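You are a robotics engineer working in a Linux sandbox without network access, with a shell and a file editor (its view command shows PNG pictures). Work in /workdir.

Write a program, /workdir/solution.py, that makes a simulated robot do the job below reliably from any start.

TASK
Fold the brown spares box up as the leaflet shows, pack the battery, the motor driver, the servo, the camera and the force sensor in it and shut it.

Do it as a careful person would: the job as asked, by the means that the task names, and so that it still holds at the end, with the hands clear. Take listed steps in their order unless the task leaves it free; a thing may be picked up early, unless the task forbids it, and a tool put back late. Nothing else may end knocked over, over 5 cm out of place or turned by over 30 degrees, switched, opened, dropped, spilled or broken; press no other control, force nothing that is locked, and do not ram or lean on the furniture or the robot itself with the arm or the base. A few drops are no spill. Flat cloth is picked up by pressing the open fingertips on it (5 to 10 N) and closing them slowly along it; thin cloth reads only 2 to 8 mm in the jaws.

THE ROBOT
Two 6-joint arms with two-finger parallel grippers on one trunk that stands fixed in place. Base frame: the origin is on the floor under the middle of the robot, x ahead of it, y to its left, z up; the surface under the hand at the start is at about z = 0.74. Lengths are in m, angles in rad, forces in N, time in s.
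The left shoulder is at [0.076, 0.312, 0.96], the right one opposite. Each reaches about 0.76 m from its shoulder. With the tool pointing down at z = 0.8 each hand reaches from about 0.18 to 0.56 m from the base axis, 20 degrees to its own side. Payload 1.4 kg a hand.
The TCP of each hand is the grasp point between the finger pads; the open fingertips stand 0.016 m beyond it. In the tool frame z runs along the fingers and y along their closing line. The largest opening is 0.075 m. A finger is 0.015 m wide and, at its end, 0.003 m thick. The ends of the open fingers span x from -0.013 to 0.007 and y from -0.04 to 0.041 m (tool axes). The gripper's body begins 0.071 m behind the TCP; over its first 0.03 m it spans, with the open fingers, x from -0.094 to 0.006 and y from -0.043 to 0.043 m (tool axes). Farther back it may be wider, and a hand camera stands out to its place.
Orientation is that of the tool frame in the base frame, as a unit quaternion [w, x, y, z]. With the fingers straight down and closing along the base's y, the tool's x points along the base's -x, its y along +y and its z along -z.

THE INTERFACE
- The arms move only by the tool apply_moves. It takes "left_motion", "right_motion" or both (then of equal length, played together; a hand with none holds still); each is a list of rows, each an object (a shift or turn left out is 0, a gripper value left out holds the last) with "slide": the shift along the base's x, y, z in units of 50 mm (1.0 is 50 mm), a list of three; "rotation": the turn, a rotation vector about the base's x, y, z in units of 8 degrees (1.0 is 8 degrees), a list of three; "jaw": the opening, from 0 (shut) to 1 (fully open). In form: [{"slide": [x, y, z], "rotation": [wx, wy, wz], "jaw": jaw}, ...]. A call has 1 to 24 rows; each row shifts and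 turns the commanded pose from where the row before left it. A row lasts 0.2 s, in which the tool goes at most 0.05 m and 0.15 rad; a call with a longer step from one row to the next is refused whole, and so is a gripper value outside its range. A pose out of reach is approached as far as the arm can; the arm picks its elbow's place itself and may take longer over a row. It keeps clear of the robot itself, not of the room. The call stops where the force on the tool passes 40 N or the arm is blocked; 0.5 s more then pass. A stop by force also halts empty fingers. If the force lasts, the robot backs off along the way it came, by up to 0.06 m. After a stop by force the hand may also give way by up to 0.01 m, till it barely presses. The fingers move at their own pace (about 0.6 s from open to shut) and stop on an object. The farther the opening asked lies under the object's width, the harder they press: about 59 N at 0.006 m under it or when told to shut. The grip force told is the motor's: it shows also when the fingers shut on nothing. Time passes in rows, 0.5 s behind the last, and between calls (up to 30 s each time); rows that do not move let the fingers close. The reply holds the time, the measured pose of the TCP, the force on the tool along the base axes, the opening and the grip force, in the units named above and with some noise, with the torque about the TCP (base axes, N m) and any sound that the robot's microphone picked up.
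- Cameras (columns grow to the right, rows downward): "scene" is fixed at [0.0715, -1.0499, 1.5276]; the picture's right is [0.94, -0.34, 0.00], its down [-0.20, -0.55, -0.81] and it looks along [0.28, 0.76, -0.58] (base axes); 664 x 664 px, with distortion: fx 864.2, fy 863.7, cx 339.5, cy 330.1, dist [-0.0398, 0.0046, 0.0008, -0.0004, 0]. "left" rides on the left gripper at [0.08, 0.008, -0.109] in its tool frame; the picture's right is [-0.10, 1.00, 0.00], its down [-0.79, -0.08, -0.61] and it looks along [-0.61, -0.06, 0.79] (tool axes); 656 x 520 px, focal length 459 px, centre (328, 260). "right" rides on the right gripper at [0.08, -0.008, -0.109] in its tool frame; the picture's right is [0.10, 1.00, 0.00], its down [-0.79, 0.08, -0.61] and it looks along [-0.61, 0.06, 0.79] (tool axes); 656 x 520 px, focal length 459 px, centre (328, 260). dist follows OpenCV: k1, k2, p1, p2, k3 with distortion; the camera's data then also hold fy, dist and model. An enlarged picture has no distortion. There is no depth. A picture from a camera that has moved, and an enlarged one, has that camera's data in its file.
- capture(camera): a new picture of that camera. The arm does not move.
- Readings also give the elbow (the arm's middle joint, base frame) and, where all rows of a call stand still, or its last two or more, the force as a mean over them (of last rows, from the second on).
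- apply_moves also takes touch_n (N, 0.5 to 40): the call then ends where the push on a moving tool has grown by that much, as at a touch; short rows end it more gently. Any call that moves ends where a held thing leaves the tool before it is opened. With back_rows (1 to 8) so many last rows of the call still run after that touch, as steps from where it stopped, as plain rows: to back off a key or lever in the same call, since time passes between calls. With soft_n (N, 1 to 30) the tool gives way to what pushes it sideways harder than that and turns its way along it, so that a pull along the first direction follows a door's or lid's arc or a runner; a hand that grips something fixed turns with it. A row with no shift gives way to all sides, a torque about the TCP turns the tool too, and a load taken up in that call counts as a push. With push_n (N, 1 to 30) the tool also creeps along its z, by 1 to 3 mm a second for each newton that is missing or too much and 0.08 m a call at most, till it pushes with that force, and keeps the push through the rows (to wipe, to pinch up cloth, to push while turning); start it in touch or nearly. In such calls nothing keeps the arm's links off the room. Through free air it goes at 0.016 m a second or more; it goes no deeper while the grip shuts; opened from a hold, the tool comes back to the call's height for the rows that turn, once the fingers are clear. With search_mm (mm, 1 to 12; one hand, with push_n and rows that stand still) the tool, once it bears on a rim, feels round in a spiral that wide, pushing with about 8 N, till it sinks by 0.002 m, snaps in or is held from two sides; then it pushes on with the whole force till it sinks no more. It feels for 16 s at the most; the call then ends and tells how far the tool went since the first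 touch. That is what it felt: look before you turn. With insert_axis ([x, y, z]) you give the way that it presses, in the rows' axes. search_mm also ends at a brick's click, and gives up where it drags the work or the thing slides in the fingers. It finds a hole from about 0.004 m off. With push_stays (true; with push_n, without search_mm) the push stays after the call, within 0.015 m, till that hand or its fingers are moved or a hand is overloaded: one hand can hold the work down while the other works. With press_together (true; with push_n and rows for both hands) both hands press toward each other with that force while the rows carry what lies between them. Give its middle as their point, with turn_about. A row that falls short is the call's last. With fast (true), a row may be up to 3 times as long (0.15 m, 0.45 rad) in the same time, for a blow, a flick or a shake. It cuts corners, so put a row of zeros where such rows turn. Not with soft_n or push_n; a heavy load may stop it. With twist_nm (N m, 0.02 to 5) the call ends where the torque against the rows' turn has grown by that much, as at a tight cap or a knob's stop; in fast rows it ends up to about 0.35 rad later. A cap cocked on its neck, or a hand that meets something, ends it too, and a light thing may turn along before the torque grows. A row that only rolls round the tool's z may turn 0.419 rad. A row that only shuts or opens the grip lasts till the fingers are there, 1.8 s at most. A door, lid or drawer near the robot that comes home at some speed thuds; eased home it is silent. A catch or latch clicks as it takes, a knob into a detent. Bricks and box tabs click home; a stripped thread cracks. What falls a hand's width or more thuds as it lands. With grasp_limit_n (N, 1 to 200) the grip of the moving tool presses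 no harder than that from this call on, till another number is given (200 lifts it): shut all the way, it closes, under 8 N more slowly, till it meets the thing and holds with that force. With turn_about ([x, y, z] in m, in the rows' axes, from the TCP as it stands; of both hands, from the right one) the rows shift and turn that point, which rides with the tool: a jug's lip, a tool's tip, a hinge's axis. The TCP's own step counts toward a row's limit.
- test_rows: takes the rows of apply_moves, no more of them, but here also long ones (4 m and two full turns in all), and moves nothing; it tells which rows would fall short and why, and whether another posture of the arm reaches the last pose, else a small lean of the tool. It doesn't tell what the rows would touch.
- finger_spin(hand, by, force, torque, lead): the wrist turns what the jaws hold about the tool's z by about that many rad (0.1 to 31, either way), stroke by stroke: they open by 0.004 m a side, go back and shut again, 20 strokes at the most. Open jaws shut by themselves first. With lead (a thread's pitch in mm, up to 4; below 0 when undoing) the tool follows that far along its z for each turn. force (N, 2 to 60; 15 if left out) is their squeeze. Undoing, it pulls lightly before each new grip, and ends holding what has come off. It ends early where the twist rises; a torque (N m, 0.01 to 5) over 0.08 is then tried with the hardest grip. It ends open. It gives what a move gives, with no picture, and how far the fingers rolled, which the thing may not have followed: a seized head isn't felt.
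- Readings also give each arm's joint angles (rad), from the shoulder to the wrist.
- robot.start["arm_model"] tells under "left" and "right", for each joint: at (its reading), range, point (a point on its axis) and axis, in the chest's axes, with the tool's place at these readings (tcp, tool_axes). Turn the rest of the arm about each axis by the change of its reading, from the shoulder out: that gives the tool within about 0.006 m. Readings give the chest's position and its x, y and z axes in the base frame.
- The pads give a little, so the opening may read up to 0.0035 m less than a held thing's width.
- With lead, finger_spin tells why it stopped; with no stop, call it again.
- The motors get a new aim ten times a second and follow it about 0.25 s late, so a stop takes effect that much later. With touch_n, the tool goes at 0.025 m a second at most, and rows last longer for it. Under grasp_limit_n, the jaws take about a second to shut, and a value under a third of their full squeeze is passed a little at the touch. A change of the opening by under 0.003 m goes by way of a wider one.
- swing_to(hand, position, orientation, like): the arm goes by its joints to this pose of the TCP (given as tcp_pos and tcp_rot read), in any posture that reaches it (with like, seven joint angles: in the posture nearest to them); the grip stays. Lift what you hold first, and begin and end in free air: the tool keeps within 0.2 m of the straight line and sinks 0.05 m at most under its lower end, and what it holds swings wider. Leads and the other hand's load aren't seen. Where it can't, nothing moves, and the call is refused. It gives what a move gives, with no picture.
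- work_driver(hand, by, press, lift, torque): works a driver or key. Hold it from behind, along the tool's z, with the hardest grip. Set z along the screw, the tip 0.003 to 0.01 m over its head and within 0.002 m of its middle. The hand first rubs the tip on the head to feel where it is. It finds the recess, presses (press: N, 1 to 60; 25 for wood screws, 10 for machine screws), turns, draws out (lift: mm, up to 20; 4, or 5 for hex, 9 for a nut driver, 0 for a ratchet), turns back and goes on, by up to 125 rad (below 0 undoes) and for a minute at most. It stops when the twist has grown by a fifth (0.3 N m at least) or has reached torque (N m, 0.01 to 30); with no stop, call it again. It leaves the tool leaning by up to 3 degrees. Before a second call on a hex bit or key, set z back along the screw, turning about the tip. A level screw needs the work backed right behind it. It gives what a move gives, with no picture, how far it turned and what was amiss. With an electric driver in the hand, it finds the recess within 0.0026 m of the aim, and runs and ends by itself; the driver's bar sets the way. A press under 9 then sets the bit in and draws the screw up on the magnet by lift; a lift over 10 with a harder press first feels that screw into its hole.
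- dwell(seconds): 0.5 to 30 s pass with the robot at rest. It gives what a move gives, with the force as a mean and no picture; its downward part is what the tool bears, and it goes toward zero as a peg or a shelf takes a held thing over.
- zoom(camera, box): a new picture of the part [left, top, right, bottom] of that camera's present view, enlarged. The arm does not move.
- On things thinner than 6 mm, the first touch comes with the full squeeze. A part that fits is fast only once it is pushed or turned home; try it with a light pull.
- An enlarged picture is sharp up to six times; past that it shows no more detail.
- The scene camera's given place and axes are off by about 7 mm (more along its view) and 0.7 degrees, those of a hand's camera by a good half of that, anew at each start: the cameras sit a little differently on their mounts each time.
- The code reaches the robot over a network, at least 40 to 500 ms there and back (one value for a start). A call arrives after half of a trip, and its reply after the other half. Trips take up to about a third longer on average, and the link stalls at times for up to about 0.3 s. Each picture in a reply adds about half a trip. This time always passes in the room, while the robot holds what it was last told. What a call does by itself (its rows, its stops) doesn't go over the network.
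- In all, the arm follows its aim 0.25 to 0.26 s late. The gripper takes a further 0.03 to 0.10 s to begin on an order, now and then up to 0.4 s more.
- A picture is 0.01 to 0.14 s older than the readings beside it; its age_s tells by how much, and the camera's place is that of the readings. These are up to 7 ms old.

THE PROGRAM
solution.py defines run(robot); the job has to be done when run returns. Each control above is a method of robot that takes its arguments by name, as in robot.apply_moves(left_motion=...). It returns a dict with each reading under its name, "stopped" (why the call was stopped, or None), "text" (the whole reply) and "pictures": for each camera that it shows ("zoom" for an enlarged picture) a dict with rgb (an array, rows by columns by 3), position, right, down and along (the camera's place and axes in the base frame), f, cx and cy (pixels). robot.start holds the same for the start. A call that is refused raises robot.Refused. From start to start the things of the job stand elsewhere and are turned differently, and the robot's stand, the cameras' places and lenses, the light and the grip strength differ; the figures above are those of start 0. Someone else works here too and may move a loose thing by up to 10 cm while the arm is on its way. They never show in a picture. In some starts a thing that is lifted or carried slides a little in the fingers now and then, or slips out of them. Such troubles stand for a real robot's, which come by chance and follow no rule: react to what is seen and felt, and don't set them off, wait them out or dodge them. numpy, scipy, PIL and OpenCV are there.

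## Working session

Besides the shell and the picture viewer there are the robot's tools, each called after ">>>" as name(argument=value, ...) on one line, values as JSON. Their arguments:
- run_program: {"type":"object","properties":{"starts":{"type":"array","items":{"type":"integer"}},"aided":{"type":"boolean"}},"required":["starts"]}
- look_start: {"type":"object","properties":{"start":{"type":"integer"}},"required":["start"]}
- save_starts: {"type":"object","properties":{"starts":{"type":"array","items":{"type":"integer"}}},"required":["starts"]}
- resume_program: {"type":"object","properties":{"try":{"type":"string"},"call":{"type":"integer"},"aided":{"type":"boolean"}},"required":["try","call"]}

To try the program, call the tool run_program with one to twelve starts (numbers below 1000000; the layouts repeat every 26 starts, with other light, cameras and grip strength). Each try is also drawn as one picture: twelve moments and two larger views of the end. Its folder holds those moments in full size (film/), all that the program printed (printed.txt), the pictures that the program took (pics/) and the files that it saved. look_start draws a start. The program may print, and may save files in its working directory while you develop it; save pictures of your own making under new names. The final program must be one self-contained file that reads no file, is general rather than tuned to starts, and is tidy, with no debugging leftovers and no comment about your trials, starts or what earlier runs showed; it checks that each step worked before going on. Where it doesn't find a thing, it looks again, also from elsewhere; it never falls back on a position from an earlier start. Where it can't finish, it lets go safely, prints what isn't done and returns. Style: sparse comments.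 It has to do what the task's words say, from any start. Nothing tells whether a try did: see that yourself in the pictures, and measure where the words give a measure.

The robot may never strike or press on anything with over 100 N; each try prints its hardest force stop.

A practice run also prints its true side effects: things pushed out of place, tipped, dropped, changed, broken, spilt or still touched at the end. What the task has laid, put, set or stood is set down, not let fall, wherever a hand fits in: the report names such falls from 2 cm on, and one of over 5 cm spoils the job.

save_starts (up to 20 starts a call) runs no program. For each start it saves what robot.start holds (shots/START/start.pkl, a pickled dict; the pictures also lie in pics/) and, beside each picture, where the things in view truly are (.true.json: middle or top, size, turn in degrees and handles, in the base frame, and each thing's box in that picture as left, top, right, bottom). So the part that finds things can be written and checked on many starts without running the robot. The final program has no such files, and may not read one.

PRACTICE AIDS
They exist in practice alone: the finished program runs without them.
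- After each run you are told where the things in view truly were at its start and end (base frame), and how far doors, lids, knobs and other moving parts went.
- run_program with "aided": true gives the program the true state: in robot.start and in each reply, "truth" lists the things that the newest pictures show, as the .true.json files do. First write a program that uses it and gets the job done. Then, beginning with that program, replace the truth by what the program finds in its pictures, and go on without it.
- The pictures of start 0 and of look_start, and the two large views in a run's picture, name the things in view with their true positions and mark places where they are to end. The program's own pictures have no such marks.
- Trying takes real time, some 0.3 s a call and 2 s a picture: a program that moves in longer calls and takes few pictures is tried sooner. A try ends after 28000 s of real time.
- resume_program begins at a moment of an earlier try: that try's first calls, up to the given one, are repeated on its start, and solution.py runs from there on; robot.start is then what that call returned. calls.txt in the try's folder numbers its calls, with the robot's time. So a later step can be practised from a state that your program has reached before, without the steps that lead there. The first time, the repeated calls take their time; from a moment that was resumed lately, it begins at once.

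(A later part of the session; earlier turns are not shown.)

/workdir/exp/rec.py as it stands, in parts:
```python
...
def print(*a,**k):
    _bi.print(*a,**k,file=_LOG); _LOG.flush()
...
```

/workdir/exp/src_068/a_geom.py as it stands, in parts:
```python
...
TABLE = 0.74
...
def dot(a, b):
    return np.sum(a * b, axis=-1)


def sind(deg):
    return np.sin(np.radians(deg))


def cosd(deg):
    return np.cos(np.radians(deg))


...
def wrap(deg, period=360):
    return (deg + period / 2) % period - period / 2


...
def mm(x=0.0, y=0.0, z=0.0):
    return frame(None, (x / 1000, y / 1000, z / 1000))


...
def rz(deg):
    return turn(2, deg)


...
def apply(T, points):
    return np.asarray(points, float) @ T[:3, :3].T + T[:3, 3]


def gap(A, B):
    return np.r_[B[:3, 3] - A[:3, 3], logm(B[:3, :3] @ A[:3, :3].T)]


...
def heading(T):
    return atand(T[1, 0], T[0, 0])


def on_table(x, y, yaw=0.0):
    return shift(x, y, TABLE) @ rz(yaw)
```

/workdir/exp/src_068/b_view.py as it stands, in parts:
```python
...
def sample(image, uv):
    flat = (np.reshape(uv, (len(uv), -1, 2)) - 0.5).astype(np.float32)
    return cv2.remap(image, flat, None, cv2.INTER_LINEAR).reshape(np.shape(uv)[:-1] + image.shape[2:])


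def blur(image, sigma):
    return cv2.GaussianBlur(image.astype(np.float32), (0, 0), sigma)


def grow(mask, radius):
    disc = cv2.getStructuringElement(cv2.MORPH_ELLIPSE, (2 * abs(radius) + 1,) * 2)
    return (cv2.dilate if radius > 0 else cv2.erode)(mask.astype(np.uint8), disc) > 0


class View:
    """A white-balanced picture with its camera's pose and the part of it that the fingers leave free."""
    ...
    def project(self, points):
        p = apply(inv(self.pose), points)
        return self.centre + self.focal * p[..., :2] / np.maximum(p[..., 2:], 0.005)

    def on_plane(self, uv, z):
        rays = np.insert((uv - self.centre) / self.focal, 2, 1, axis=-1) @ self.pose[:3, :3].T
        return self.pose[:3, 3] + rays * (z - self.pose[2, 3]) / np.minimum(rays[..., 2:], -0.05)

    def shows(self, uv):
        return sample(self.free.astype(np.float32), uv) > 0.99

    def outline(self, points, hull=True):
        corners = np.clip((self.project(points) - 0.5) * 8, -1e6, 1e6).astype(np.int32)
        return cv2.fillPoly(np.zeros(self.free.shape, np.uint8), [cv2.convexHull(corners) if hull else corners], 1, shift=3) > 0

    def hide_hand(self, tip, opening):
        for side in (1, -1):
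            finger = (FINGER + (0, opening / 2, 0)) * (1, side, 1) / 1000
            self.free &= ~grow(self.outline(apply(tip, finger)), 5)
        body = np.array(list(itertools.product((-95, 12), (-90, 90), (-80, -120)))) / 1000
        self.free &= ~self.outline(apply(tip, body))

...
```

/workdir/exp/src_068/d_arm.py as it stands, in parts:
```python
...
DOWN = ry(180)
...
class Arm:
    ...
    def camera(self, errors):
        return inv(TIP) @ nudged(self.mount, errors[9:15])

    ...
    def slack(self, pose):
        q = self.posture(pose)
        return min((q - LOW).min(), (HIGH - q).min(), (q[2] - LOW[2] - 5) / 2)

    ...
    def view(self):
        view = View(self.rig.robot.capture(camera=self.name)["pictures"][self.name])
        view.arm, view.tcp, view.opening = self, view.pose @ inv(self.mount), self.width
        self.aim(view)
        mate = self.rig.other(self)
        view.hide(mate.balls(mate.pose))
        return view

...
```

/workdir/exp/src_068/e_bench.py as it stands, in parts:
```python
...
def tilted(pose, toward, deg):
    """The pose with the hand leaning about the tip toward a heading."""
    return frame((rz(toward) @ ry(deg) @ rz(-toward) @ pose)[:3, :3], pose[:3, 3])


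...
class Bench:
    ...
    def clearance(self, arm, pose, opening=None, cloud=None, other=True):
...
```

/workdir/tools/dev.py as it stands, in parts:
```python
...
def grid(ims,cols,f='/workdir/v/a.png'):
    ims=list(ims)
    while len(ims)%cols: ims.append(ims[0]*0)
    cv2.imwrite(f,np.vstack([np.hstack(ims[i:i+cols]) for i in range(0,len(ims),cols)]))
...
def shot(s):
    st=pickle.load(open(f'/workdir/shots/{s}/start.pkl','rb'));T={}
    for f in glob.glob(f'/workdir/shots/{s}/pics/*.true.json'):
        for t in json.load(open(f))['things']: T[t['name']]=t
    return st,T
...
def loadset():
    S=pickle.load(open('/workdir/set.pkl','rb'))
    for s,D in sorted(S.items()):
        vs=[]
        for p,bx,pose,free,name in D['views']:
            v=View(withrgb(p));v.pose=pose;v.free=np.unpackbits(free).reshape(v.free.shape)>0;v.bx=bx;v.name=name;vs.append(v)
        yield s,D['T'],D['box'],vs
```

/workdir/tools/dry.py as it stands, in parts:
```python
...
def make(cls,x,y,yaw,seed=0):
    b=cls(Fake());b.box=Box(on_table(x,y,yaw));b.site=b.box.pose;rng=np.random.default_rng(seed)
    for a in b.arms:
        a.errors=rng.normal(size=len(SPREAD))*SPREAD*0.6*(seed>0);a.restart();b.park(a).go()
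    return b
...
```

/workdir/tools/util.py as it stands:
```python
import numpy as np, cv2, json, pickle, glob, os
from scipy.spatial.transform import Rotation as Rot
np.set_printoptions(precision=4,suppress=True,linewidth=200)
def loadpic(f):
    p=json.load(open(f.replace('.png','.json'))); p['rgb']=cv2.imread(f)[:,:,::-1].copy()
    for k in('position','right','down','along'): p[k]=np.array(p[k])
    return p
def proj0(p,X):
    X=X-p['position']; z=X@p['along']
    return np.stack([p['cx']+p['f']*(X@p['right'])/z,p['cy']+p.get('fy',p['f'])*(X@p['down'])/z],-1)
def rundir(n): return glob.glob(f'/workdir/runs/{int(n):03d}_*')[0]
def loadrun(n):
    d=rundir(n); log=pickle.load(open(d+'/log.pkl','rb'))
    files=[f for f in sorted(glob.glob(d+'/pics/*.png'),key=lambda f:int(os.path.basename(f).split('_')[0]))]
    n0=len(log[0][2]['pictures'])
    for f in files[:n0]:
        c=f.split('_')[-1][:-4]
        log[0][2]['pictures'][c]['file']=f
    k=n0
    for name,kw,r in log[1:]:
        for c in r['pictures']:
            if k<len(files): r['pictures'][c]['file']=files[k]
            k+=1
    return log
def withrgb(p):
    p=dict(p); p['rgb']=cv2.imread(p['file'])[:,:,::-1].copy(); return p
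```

View /workdir/v/a.png

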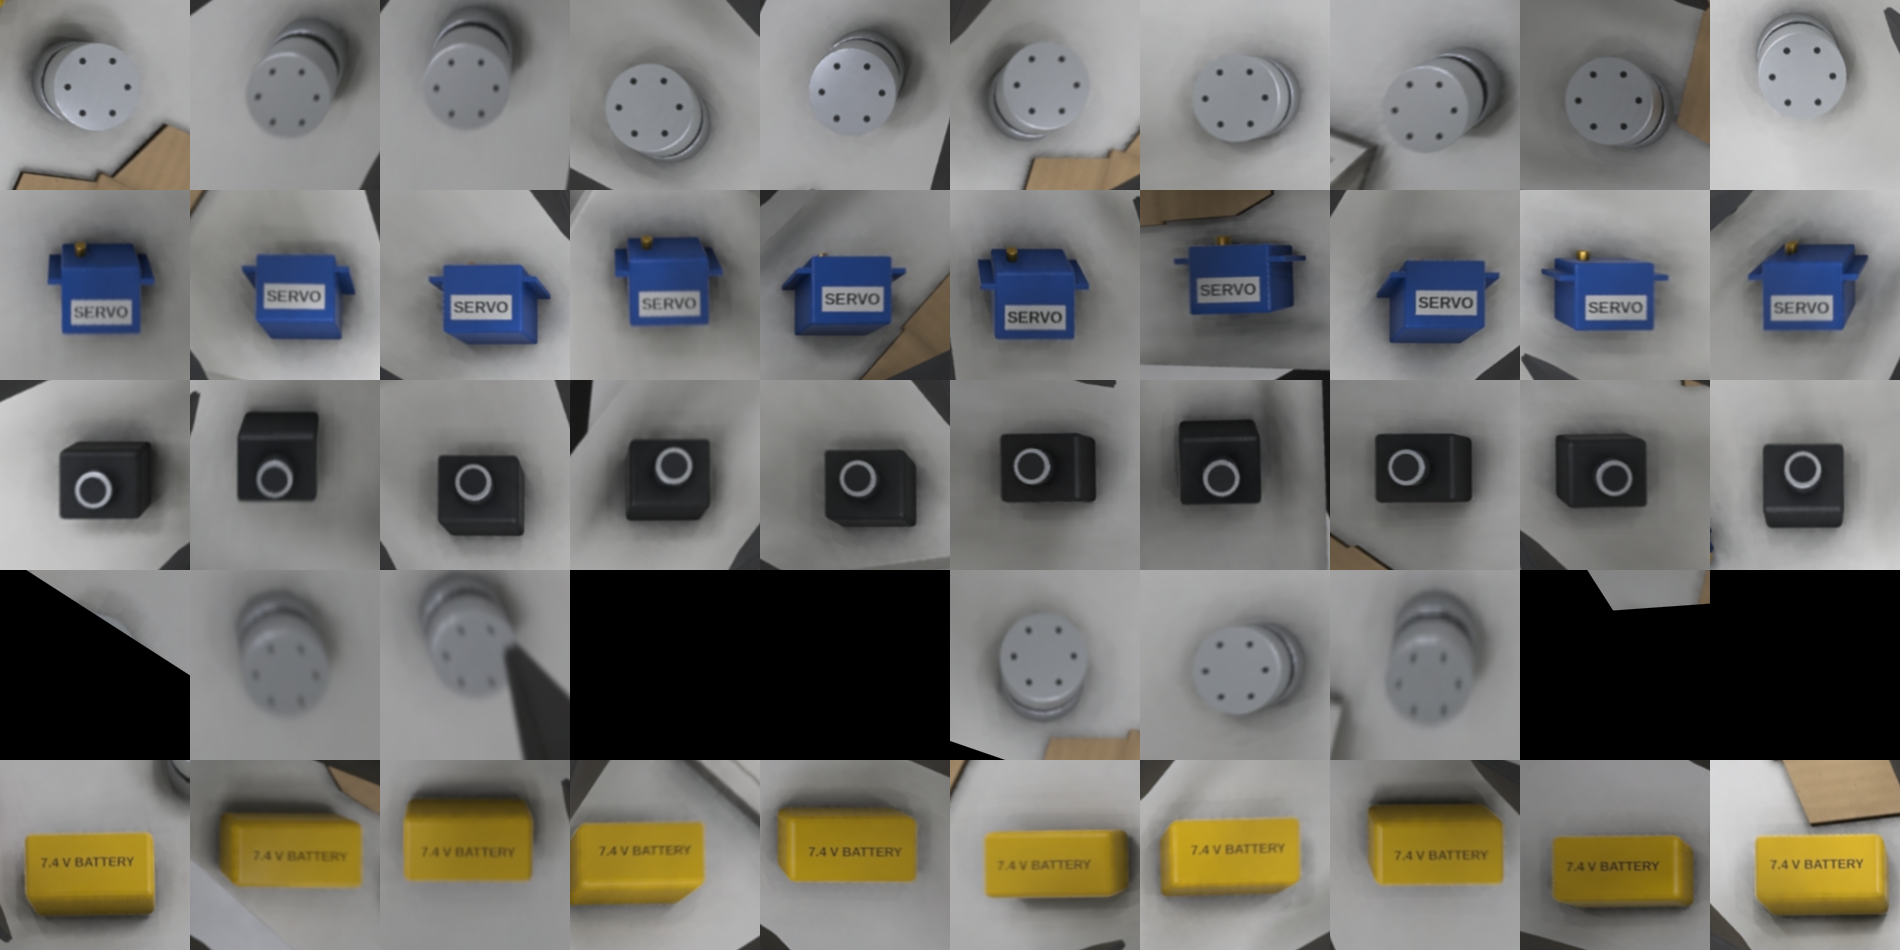

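```bash
cd /workdir && ./py - <<'E'
from dev import *
np.set_printoptions(precision=2)
rows=[[],[],[]]
st={}
for s,T,box,vs in loadset():
    for v in vs:
        for n in ['battery','motor driver','force sensor','servo','camera']:
            g=np.stack(np.meshgrid(np.arange(-9,10)*.001,np.arange(-7,8)*.001,[0.019]),-1)[:,:,0]
            uv=v.project(apply(on_table(*T[n]['centre'][:2],T[n]['yaw']),g))
            if v.shows(uv).all(): st.setdefault(n,[]).append([np.median(sample(i.astype(np.float32),uv)) for i in (v.tint,v.hue,v.level,v.level/np.percentile(v.level[v.free],70))])
    if len(vs)<18: continue
    for r,v in zip(rows,[vs[15],vs[2],vs[0]]):
        n='force sensor'
        g=np.stack(np.meshgrid(np.arange(-95,95)*.001,np.arange(-95,95)*-.001,[0.019]),-1)[:,:,0]
        r.append(np.clip(128-1200*sample(blur(v.tint,1.5),v.project(apply(on_table(*T[n]['centre'][:2],T[n]['yaw']),g))),0,255).astype(np.uint8))
for n,a in st.items(): print(n,len(a));print(np.percentile(a,[0,10,50,90,100],axis=0).T)
grid(sum(rows,[]),10)
E
```

```text
force sensor 31
[[ -0.08  -0.06  -0.06  -0.05  -0.02]
 [ -8.57  -6.18  -4.21  -3.1   -1.4 ]
 [109.61 117.2  133.88 155.69 173.62]
 [  0.76   0.79   0.87   0.95   1.03]]
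servo 38
[[ -1.26  -1.2   -1.05  -0.04  -0.03]
 [-85.83 -76.24 -56.21  -4.04  -1.74]
 [ 66.49  75.15  97.56 143.84 182.47]
 [  0.41   0.46   0.61   0.95   1.29]]
camera 47
[[ -0.19  -0.11  -0.09  -0.07  -0.04]
 [-10.52  -6.45  -3.34  -1.98  -1.  ]
 [ 29.71  37.24  44.39  65.86  79.32]
 [  0.2    0.23   0.27   0.37   0.56]]
battery 35
[[  0.76   1.05   1.18   1.25   1.3 ]
 [  0.74   0.76   0.78   0.79   0.79]
 [ 84.06  96.29 108.22 136.35 149.25]
 [  0.59   0.64   0.71   0.81   1.04]]
motor driver 28
[[  0.62   0.98   1.37   1.41   1.44]
 [ -0.04   0.01   0.02   0.03   0.03]
 [ 54.8   64.41  73.84  90.37 119.52]
 [  0.37   0.42   0.48   0.55   0.89]]
```

View /workdir/v/a.png

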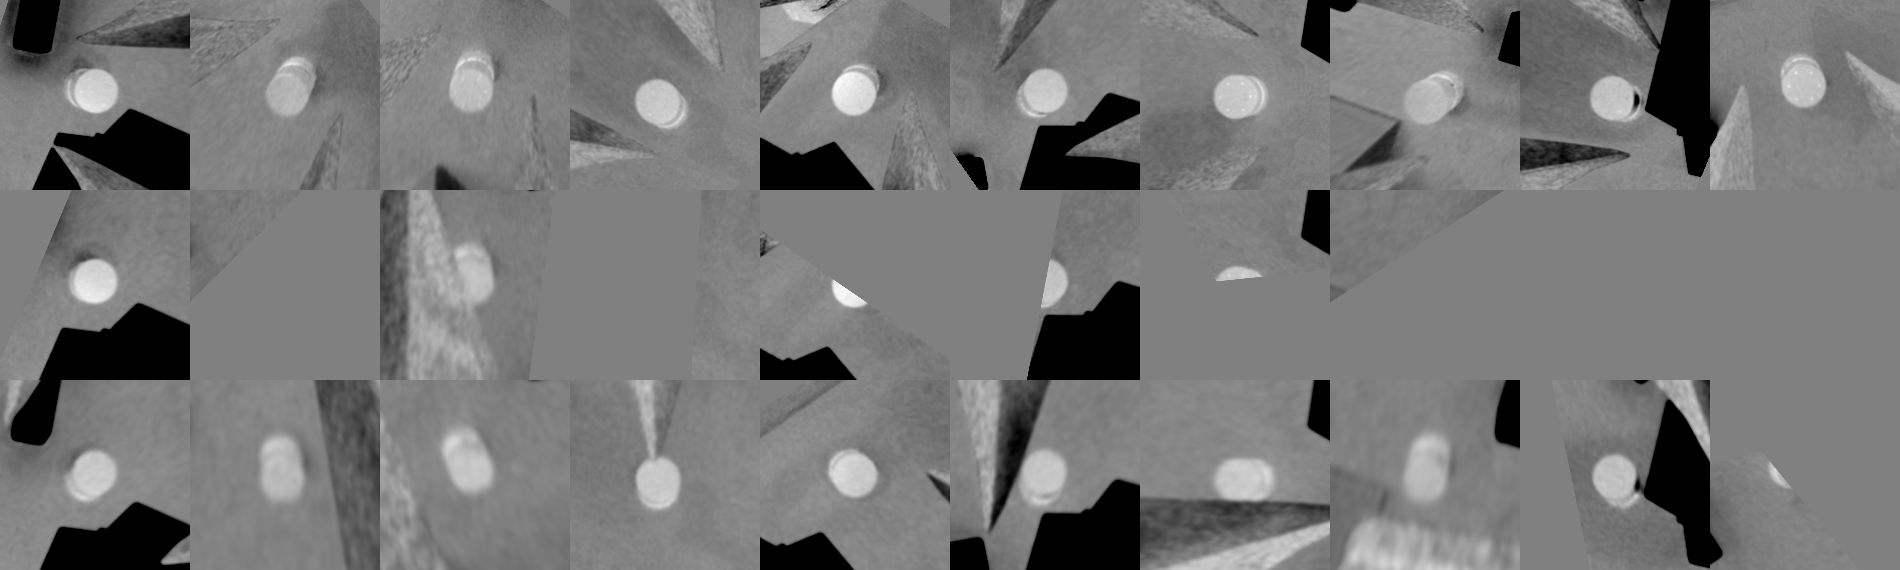

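```bash
cd /workdir && cat > src/c_parts.py <<'E'
# The parts. Sizes and their places in the box are in mm.

COMPASS = np.c_[cosd(np.arange(0, 360, 10)), sind(np.arange(0, 360, 10))]


def prism(outline, height):
    return np.array([(x, y, z) for x, y in outline for z in (0, height)]) / 1000


def oblong(length, width):
    return [(x * (length - a) / 2, y * (width - b) / 2) for x in (-1, 1) for y in (-1, 1) for a, b in ((0, 3), (3, 0))]


class Part:
    """A loose part. It is found by its colour and placed by fitting its shape to the patch's outline."""

    flat = slot = None

    def __init__(self, name):
        self.name, self.size, self.pose, self.loose, self.packed = name, self.flat, None, False, False

    def shape(self, size):
        return prism(oblong(*size[:2]), size[2])

    def sizes(self):
        length, width, height = self.flat
        return (length, width, height), (length, height, width)

    def marked(self, view, patch, pose):
        return True

    def grips(self):
        """Cost, turn of the jaws against the part, and width between them."""
        length, width, _ = self.size
        across = [(0, 0, width, length), (3 if length < 55 else 45, 90, length, width)]
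        return [(cost + 1.3 * abs(skew), turned + half + skew, span / cosd(skew) + 16 * sind(abs(skew)))
                for cost, turned, span, side in across for half in (0, 180) for skew in (0, -10, 10, -20, 20) if span < 55 or not skew]

    def balls(self, pose=None):
        steps = [np.linspace(9 - side / 2, side / 2 - 9, int(side / 16) + 1) for side in self.size[:2]]
        points = np.array(list(itertools.product(*steps, {9, self.size[2] - 10}))) / 1000
        return np.insert(apply(self.pose if pose is None else pose, points), 3, 0.012, axis=1)

    def fit(self, view, border, size):
        """Misfit (mm) and pose for a patch's border. Where the patch is cut off, the part may reach farther."""
        farthest = border[np.argmax(border @ COMPASS.T, axis=0)]
        extent, clear = dot(farthest, COMPASS) + 0.5, view.shows(farthest + 3 * COMPASS)
        place, yaws = view.on_plane(farthest.mean(0), TABLE + size[2] / 2000)[:2], np.arange(0, 360, 2)
        turned = np.array([apply(rz(yaw), self.shape(size)) for yaw in yaws])
        for _ in range(2):
            middle = np.r_[place, TABLE]
            miss = extent - (view.project(turned + middle) @ COMPASS.T).max(1)
            slope = COMPASS @ (view.project(middle + 0.001 * np.eye(3)[:2]) - view.project(middle)).T
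            effect = np.c_[slope, np.ones(len(slope))]
            change = miss[:, clear] @ np.linalg.pinv(np.r_[effect[clear], [(0, 0, 3)]])[:, :-1].T
            rest = miss - change @ effect.T
            misfit = np.sqrt(np.mean(np.where(clear, rest, np.maximum(rest, 0)) ** 2, axis=1) + change[:, 2] ** 2 / 8)
            best = np.argmin(misfit)
            place = place + change[best, :2] / 1000
        return misfit[best] / np.linalg.norm(slope, axis=1).max() + 3 * (1 - clear.mean()), on_table(*place, yaws[best])

    def sought(self, view):
        """The best match in the view, as (doubt, pose)."""
        matches = [(np.inf, None)]
        for mask in self.masks(view):
            for contour in cv2.findContours(grow(grow(mask & view.free, 1), -1).astype(np.uint8), cv2.RETR_LIST, cv2.CHAIN_APPROX_SIMPLE)[0]:
                hull = cv2.convexHull(contour)
                border = hull[:, 0] + 0.5
                if -cv2.contourArea(contour, oriented=True) < max(250, 0.7 * cv2.contourArea(hull)):
                    continue
                ground = view.on_plane(border, TABLE + 0.01)
                x, y, _ = ground.mean(0)
                if not (0.025 < np.ptp(ground, axis=0).max() < 0.12 and 0.15 < x < 0.85 and abs(y) < 0.7):
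                    continue
                patch = cv2.fillConvexPoly(np.zeros(mask.shape, np.uint8), hull, 1)
                for odd, size in enumerate(self.sizes()):
                    misfit, pose = self.fit(view, border, size)
                    moved = 1 if self.pose is None else np.linalg.norm(gap(self.pose, pose)[:2])
                    plain = not self.marked(view, grow(patch, -3), pose)
                    matches.append((misfit + 0.6 * odd + plain * min(0.2 + 6 * moved, 3), pose, size))
        return min(matches, key=lambda match: match[0])


class Battery(Part):
    flat, slot = (66, 34, 19), (-35, 36)

    def masks(self, view):
        return [(view.tint > 0.7) & (view.hue > 0.69) & (view.hue < 0.95)]


class Driver(Part):
    flat, slot = (50, 36, 18), (41, 36)

    def masks(self, view):
        return [(view.tint > 0.65) & (view.hue < 0.27)]


class Servo(Part):
    flat, slot = (40, 35, 20), (-46, -31)

    def shape(self, size):
        return prism(oblong(*size[:2]) + [(-26, 10), (26, 10)] * (size == self.flat), size[2])

    def grips(self):
        return [(cost + 25, turned, span + 14) if abs(sind(turned)) > 0.7 else (cost, turned, span + 4) for cost, turned, span in super().grips()]

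    def masks(self, view):
        return [view.tint < -0.5]

    def marked(self, view, patch, pose):
        return 0.03 < np.mean((view.tint[patch] > -0.3) & (view.level[patch] > 85)) < 0.4


class Camera(Part):
    flat, slot = (42, 36, 16), (49, -31)

    def masks(self, view):
        return [(view.level < limit) & (np.abs(view.tint) < 0.4) for limit in (58, 80)]

    def marked(self, view, patch, pose):
        return 0.02 < np.mean(view.level[patch] > 2 * np.median(view.level[patch])) < 0.25


class Sensor(Part):
    flat, slot = (44, 44, 19), (3, -9)

    def shape(self, size):
        return prism(22 * COMPASS[::2], 19)

    def sizes(self):
        return [self.flat]

    def grips(self):
        return [(0, turned, 44) for turned in range(0, 360, 15)]

    def balls(self, pose=None):
        return np.insert(apply(self.pose if pose is None else pose, np.insert(0.011 * COMPASS[::4], 2, 0.009, axis=1)), 3, 0.012, axis=1)

    def masks(self, view):
        return [(blur(view.tint, 1.5) < limit) & (view.tint > -0.3) & (view.level > 45) for limit in (-0.04, -0.02, 0.2)]

    def marked(self, view, patch, pose):
        """Looks for the circle of six holes, and centres the pose on it."""
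        depth = cv2.morphologyEx(np.log(view.level), cv2.MORPH_BLACKHAT, np.ones((13, 13), np.uint8))
        spots = np.argwhere(patch & (depth > 0.1) & (depth == cv2.dilate(depth, np.ones((7, 7), np.uint8))))
        spots = view.on_plane(spots[:, ::-1] + 0.5, TABLE + 0.019)[:, :2]
        for a, b in itertools.combinations(spots, 2):
            if abs(np.linalg.norm(a - b) - 0.03) < 0.003:
                due = (a + b) / 2 + COMPASS[::6] @ [(a - b) / 2, (a - b)[::-1] * (-0.5, 0.5)]
                if np.sum(np.linalg.norm(due[:, None] - spots, axis=2).min(1) < 0.0022) >= 5:
                    pose[:2, 3] = (a + b) / 2
                    return True
        return False


KINDS = {"force sensor": Sensor, "battery": Battery, "motor driver": Driver, "servo": Servo, "camera": Camera}


E
cat > tools/tp.py <<'E'
from dev import *
import time
np.set_printoptions(precision=1)
t=0;k=0
for s,T,box,vs in loadset():
    for n,K in KINDS.items():
        o=[]
        for i,v in enumerate(vs):
            p=K(n);t0=time.time();m=p.sought(v);t+=time.time()-t0;k+=1
            P=on_table(*T[n]['centre'][:2],T[n]['yaw']);vis=v.shows(v.project(apply(P,p.shape(p.size)))).mean()
            if m[0]<2.6:
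                e=gap(P,m[1])[:2]*1e3;dy=wrap(heading(m[1])-T[n]['yaw'],360 if n=='servo' else 180)*(n[0]!='f')
                o.append(f"{i}:{m[0]:.1f}/{np.hypot(*e):.0f}"+(f"/{dy:.0f}°" if abs(dy)>5 else '')+('S' if m[2]!=p.flat else '')+('!!!' if np.hypot(*e)>30 else ''))
            elif vis>0.99: o.append(f"[{i}:{m[0]:.1f}]")
        print(s,n[:3],*o)
print(t/k*5)
E
./py tools/tp.py
```

```text
0 for 0:0.4/3 2:0.6/4 6:0.5/4 12:0.3/3 15:1.2/5
0 bat 0:2.3/5 6:1.1/3 10:2.1/3 12:2.1/6/6° 14:1.0/5 15:0.8/4
0 mot 6:1.5/4 10:0.6/5
0 ser 1:0.9/10 9:0.9/11 11:0.9/11 16:0.9/8
0 cam 1:0.6/7 17:1.0/7
1 for
1 bat 0:2.3/6/6° 6:2.0/9
1 mot 6:2.1/10/7°
1 ser 1:1.3/4 3:0.5/4 5:1.5/4
1 cam 3:0.6/5 9:0.8/6
2 for 0:0.5/6 10:0.4/5 15:0.6/1
2 bat 0:1.3/5 2:1.9/5 4:1.6/6 6:1.5/6 8:0.9/7 12:1.2/5 14:0.9/7
2 mot 0:1.0/6 2:0.7/6 10:0.9/5
2 ser 1:1.2/3 16:0.7/5
2 cam 9:1.9/5 11:0.8/2 17:0.7/5
3 for 0:1.2/4 6:1.0/5 13:2.2/548!!! 15:0.7/6
3 bat 0:1.1/2 2:1.2/2 12:0.9/3 14:1.0/4
3 mot 0:0.9/3 2:1.2/2 10:0.7/5 12:2.3/2 14:2.4/5/-14°
3 ser 1:1.0/7 5:2.2/7 16:0.7/7 17:0.7/6
3 cam 1:0.6/5 3:0.6/4 5:1.7/5 9:0.8/4 13:0.6/6 17:0.6/4
4 for [0:5.4] [2:4.2] 6:0.3/13
4 bat 0:2.5/7 6:1.1/8
4 mot 0:0.5/9
4 ser 3:0.7/7
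4 cam 1:0.5/12 3:0.6/12 5:0.6/11 9:0.7/8
5 for 0:0.7/8 15:0.3/10
5 bat 0:1.3/10 2:2.1/5 6:2.4/7 10:1.6/12 14:1.1/10
5 mot 6:0.7/7 10:0.5/12
5 ser 1:0.9/5 16:0.9/3
5 cam 1:0.5/3 3:0.6/3 7:2.4/4 13:1.7/4 17:0.8/5
6 for 0:0.4/0 6:0.9/2 12:1.0/4 15:0.5/3
6 bat 0:1.1/1 2:1.8/2 6:1.5/4 10:1.0/3 14:0.9/2
6 mot 0:1.8/4 10:0.7/3 14:1.9/1
6 ser 1:0.5/4 7:2.0/3 9:1.4/2 13:0.4/2 16:0.7/3
6 cam 1:0.6/2 3:0.5/3 9:1.4/3 17:0.6/3
7 for 0:0.2/11
7 bat
7 mot 0:0.8/15 2:0.5/13 7:1.5/20
7 ser 1:0.9/8 3:0.6/8 9:1.6/6
7 cam 1:0.8/13 3:1.0/14 9:0.9/16
8 for 0:1.1/5 6:0.5/5 10:0.3/5 15:0.4/5
8 bat 0:1.6/4 6:2.1/5 12:2.2/3 14:1.0/5
8 mot 0:1.0/6 4:1.6/8 6:1.1/6 8:0.5/7 10:0.8/7
8 ser 1:0.7/10 3:0.9/11 13:0.8/11 16:0.8/11
8 cam 1:0.6/8 3:0.6/9 5:1.3/9 9:0.8/10 11:0.7/9 13:1.8/9/-87° 16:2.5/10/85° 17:0.6/8
9 for 10:0.5/3 15:0.3/1
9 bat 0:2.6/7/-7° 14:0.9/4
9 mot 2:0.5/2 7:1.6/4 13:1.4/5
9 ser 3:0.7/5 [12:inf] 13:0.7/2 16:0.5/4 17:1.8/3
9 cam 3:0.6/9 12:2.2/5 17:0.8/7
10 for 10:0.4/10 15:1.0/8
10 bat 0:1.1/9 2:1.9/7 12:0.9/5 14:1.0/8
10 mot 0:2.1/9 6:2.3/10 10:0.7/10 15:0.6/9
10 ser 1:0.6/9 16:0.7/10
10 cam 0:2.3/504/63°!!! 1:0.7/9 3:0.6/8 5:1.4/8 9:0.8/12 11:0.7/10 17:0.6/9
11 for 0:0.9/1 15:0.7/4
11 bat 6:1.1/2 10:1.0/5 14:1.0/6 15:2.2/6
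11 mot 14:1.5/7
11 ser 3:0.6/6 5:1.3/8 9:0.6/7 16:0.6/6
11 cam 2:1.5/3 3:0.7/3 5:2.5/5 9:1.5/6 11:1.2/6 16:1.6/4 17:0.7/2
12 for 15:0.3/10
12 bat 0:0.9/6 14:1.0/8 15:2.1/7
12 mot 0:0.7/7 2:0.5/6 6:2.1/4 10:0.6/8
12 ser 3:0.8/1 12:2.3/5 16:0.8/5
12 cam 1:0.7/2 3:0.7/2 13:1.2/4 17:0.6/2
0.057885121624424773
numpy/_core/fromnumeric.py:3860: RuntimeWarning: Mean of empty slice.
  return _methods._mean(a, axis=axis, dtype=dtype,
numpy/_core/_methods.py:144: RuntimeWarning: invalid value encountered in divide
  ret = ret.dtype.type(ret / rcount)
numpy/_core/_methods.py:144: RuntimeWarning: invalid value encountered in scalar divide
  ret = ret.dtype.type(ret / rcount)
```

```bash
cd /workdir && ./py - <<'E'
from dry import *
b=make(Folder,0.39,0,0);a=b.left
v=View(shot(7)[0]['pictures']['left'])
G=np.array([(x,y,TABLE+.01) for x in np.arange(.19,.77,.02) for y in np.arange(0.0,.62,.02) if np.hypot(x-.06,y-.3)<.7])
ring=np.insert(COMPASS[::4]*.036,2,0,axis=1)
def cov(c):
    x,y,yaw,lean=c;P=tilted(on_table(x,y,yaw)@mm(z=215)@DOWN,180,lean)
    if a.slack(P)<4 or b.clearance(a,P,75,other=False)<0.03: return None
    v.free[:]=False;v.free[3:-3,3:-3]=True;v.pose=P@a.camera(a.errors);v.hide_hand(P,75)
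    d=G-v.pose[:3,3]
    return v.shows(v.project(G[:,None]+ring)).all(1)&(np.linalg.norm(d,axis=1)<0.54)
C={c:cov(c) for c in itertools.product((.24,.3,.36,.42,.47),(.2,.3),range(-100,101,20),(-8,0,12,24))}
C={c:m for c,m in C.items() if m is not None}
seen=cov((.27,.3,0,0))|cov((.37,.3,-65,0));print(seen.mean())
for i in range(8):
    c=max(C,key=lambda c:(C[c]|seen).sum());seen|=C[c];print(c,seen.mean())
E
```

```text
0.35921205098493625
(0.42, 0.3, 0, 24) 0.5643105446118193
(0.24, 0.3, 100, 12) 0.7137891077636153
(0.36, 0.3, 80, 0) 0.8018539976825029
(0.36, 0.3, -100, 0) 0.8725376593279258
(0.47, 0.2, 0, 24) 0.9339513325608343
(0.47, 0.3, 80, 12) 0.9675550405561993
(0.47, 0.3, 0, 24) 0.9803012746234068
(0.24, 0.3, -60, 24) 0.9895712630359212
```

```bash
cd /workdir && grep -n -A22 "def fold_tray" exp/src_050/g_fold.py; cat exp/f6.py; ./lg 050 | awk '/^ *#(17[5-9]|18[0-9]|19[0-9]) /' | cut -c1-170; ./lg 060 | cut -c1-170 | head -36
```

```text
311:    def fold_tray(self):
312-        for name in ("right side", "left side"):
313-            self.stand_up(name, 84.5, 156)
314-        for name in ("left front ear", "right front ear", "right back ear", "left back ear"):
315-            self.insist(f"the {name} would not stay in", lambda: self.box.angle[name] > 55 and self.measured(name) > 55,
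316-                        lambda attempt: self.fold_ear(name, 145))
317-
318-        def roll(attempt):
319-            def step(attempt):
320-                self.lift_edge("wall top", 53)
321-                self.raise_front()
322-
323-            self.insist("the front wall would not rise", lambda: sum(map(self.measured, FRONT)) > 28, step)
324-            self.roll_front()
325-
326-        self.insist("the inner wall's tabs would not go home", lambda: sum(map(self.measured, FRONT)) > 255, roll, tries=2)
327-
328-    def fold_lid(self):
329-        for name in ("left wing", "right wing"):
330-            self.stand_up(name, 85, 152)
331-        self.stand_up("flap", 70, 140)
332-
333-
def run(robot):
    b=resumed(robot);b.box.angle['wall top']=0;b.box.doubt['wall top']=0.1;b.box.expect('inner wall',16,6);b.look(b.left);b.site=on_table(0.378,0.02,0)
    try:
        b.roll_front()
        b.let_go(b.left)
    except Failed as e: print('FAILED',e)
    b.scene()
  #175 fit 393/422 box 378,48,3.4 cam 0,-0,-1,6,-2,-0 wt=12~1(7) iw=0~0(7)
#176 t356 l 0,60,43 d -2,-0,-2 F 3,-3,-2 w74.6 | box 375,40,2
  #177 fit 211/236 box 379,49,4.1 cam 0,-0,0,7,5,-0 wt=12~1(7) iw=0~0(7)
#178 t358 l 0,60,3 d -5,0,-3 F -6,5,29 w74.5 | box 375,40,2
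#180 t367 r 25,-161,101 d 1,3,-5 F 0,0,-2 w50.0 | box 375,40,2 wt=6 iw=5
  #181 fit 230/255 box 378,46,3.3 cam 0,-0,0,-2,2,0 fw=-1~1(-0) wt=2~3(6) iw=10~3(5)
#182 t369 l -1,62,43 d 0,-1,-1 F -1,1,-1 w74.6 | box 373,41,2
#183 t372 r -16,-156,29 d 0,2,-3 F 3,1,-1 w75.0 | box 373,41,2
  #184 fit 164/167 box 375,48,3.4 cam 0,0,-1,-4,3,-0 wt=0~2(6) iw=11~2(5)
#185 t374 r -16,-155,2 d -2,-2,-2 F -0,2,29 w74.8 | box 373,41,2
#186 t375 r -16,-155,2 d -2,-2,-2 F 1,-3,28 w64.4 | box 374,38,2
#187 t377 r -16,-154,16 d 0,0,0 F 1,1,25 w53.4 | box 374,38,2 wt=25 iw=28
#188 t379 l 4,60,48 d 0,0,0 F 1,0,-2 w74.6 r -17,-156,21 d 0,0,0 F 4,0,6 w65.0 | box 373,41,1 wt=8 iw=8
#189 t381 l 4,60,80 d -1,0,-1 F 0,0,-1 w74.6 r -17,-156,80 d 5,21,-11 F 0,0,-2 w74.7 | box 373,49,1
#190 t384 l -55,326,200 d -2,1,-1 F -0,0,-1 w74.6 | box 373,49,1
#191 t386 r -117,7,131 d -1,-0,0 F 0,-1,-2 w74.7 | box 373,49,1
  #192 fit 395/428 box 377,57,3.0 cam 0,0,-3,-10,4,-0 wt=5~2(8)
#193 t390 r -99,-422,200 d 2,2,-0 F 3,-1,0 w74.7 | box 373,49,1
#194 t393 l 0,60,43 d -2,2,2 F -1,0,2 w74.6 | box 373,49,1
  #195 fit 146/160 box 376,54,3.1 cam 0,-0,-1,4,-2,-0
#196 t395 l -0,60,3 d -3,0,-1 F 3,-0,8 w74.5 | box 373,49,1
#197 t397 l 4,26,3 d -2,0,0 F -0,2,4 w74.8 | box 375,22,0 rs=83
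#198 t399 l 0,60,93 d -0,0,-3 F 0,0,-2 w74.9 | box 376,22,0
  #199 fit 225/254 box 379,27,1.5 cam 0,-0,-2,4,0,0
#198 t399 | box 376,22,0 rbe=76 lbe=75 rs=83 ls=81 lfe=75 rfe=64
  #199 fit 218/245 box 379,27,1.5 cam -0,-0,-1,4,0,0 iw=16~4
hold 3 96 0.038 3.34 False
#200 t403 l -30,55,43 d -3,0,1 F 4,-2,-2 w75.2 | box 376,22,0
  #201 fit 282/320 box 380,29,1.5 cam 0,-0,-0,9,3,0 iw=17~2
#202 t406 l -30,55,3 d -3,0,-2 F -4,4,26 w74.5 | box 377,21,0
#203 t408 r -14,-161,54 d -2,1,2 F -3,-1,2 w74.6 | box 377,21,0 iw=8 wt=8
  #204 fit 171/211 box 379,27,1.4 cam -0,0,1,-4,-4,0 wt=0~0(8) iw=16~1(8)
#205 t412 r -14,-191,1 d -0,1,2 F -1,0,1 w0.1 | box 377,20,0
#206 t414 r -14,-177,1 d -1,-4,1 F 1,-6,3 w0.1 | box 377,20,0
#207 t415 r -14,-164,23 d 0,-7,-4 F 4,-6,-0 w0.1 | box 377,20,0 iw=19 wt=19
#208 t416 r -14,-146,42 d -0,-6,-5 F 3,-5,-2 w0.1 | box 377,20,0 fw=13 iw=24 wt=26
#209 t418 r -14,-137,53 d 1,-4,-3 F 5,-5,-0 w0.1 | box 377,20,0 fw=23 wt=29
#210 t419 r -14,-124,55 d 1,-3,1 F 2,-5,3 w19.8 | box 377,20,0 rfe=68 fw=37 iw=26 wt=54
#211 t420 r -14,-117,56 d 1,0,3 F -4,-5,4 w39.2 | box 377,20,0 ls=78 lfe=78 rfe=75 fw=53 iw=24 wt=66
#212 t421 r -14,-107,57 d 1,3,3 F -2,-4,6 w50.4 | box 377,20,0 lfe=92 rfe=99 fw=71 iw=22 wt=67
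#213 t422 r -14,-92,54 d 1,4,3 F -3,-4,6 w50.4 | box 377,20,0 ls=82 lfe=113 rfe=121 fw=88 iw=21 wt=66
#214 t424 r -14,-82,46 d 1,1,7 F 2,-6,14 w48.2 | box 377,20,0 ls=85 lfe=118 rfe=126 fw=92
#215 t425 r -14,-68,41 d 1,-9,11 F 5,-8,24 w41.5 | box 377,20,0 ls=86 lfe=116 rfe=123 wt=68
#216 t426 r -14,-69,41 d 1,-9,11 F 4,-9,23 w41.5 | box 377,20,0
#217 t428 r -14,-71,53 d -1,3,2 F 5,-0,-0 w42.3 | box 377,20,0 lfe=93 rfe=92 fw=91 iw=17 wt=58
#218 t429 r -14,-68,41 d -0,-1,1 F -5,-3,4 w42.0 | box 378,20,0 ls=89 iw=23 wt=85
#219 t430 r -14,-70,31 d -0,2,-0 F -3,-3,6 w37.8 | box 378,20,0 ls=90 lfe=92 rfe=91 iw=26 wt=98
#220 t431 r -14,-76,21 d -2,-2,6 F -1,-3,11 w20.4 | box 378,20,0 lfe=90 iw=58
#221 t433 r -14,-84,17 d -2,6,6 F -2,-2,6 w22.0 | box 378,20,0 iw=60 wt=97
#222 t434 r -14,-87,15 d -2,10,6 F -0,-3,18 w22.9 | box 378,20,0
#223 t436 r -14,-87,15 d -2,4,6 F 4,-5,17 w10.7 | box 378,20,0 iw=110 wt=70
   !! 224 ['heard: click, click']
#224 t438 r -14,-89,17 d -2,5,4 F -4,-9,16 w13.6 | box 378,20,0 iw=101 wt=80
#225 t443 r -14,-71,96 d -1,1,-2 F 0,0,-2 w75.2 | box 378,20,0 rfe=90 fw=90 wt=78
#225 t443 | box 378,20,0
  #226 fit 196/288 box 389,34,1.2 cam -0,-0,3,2,-8,-0 fw=81~1(90) wt=110~7(78) iw=91~7(101) rs=88~1 rfe=83~1(90) rbe=78~1(76) ls=89~9(90) lfe=77~2(90) lbe=76~10(75)
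#227 t446 l -34,57,43 d 0,-2,-0 F 2,-1,-2 w75.0 | box 376,21,-1
```

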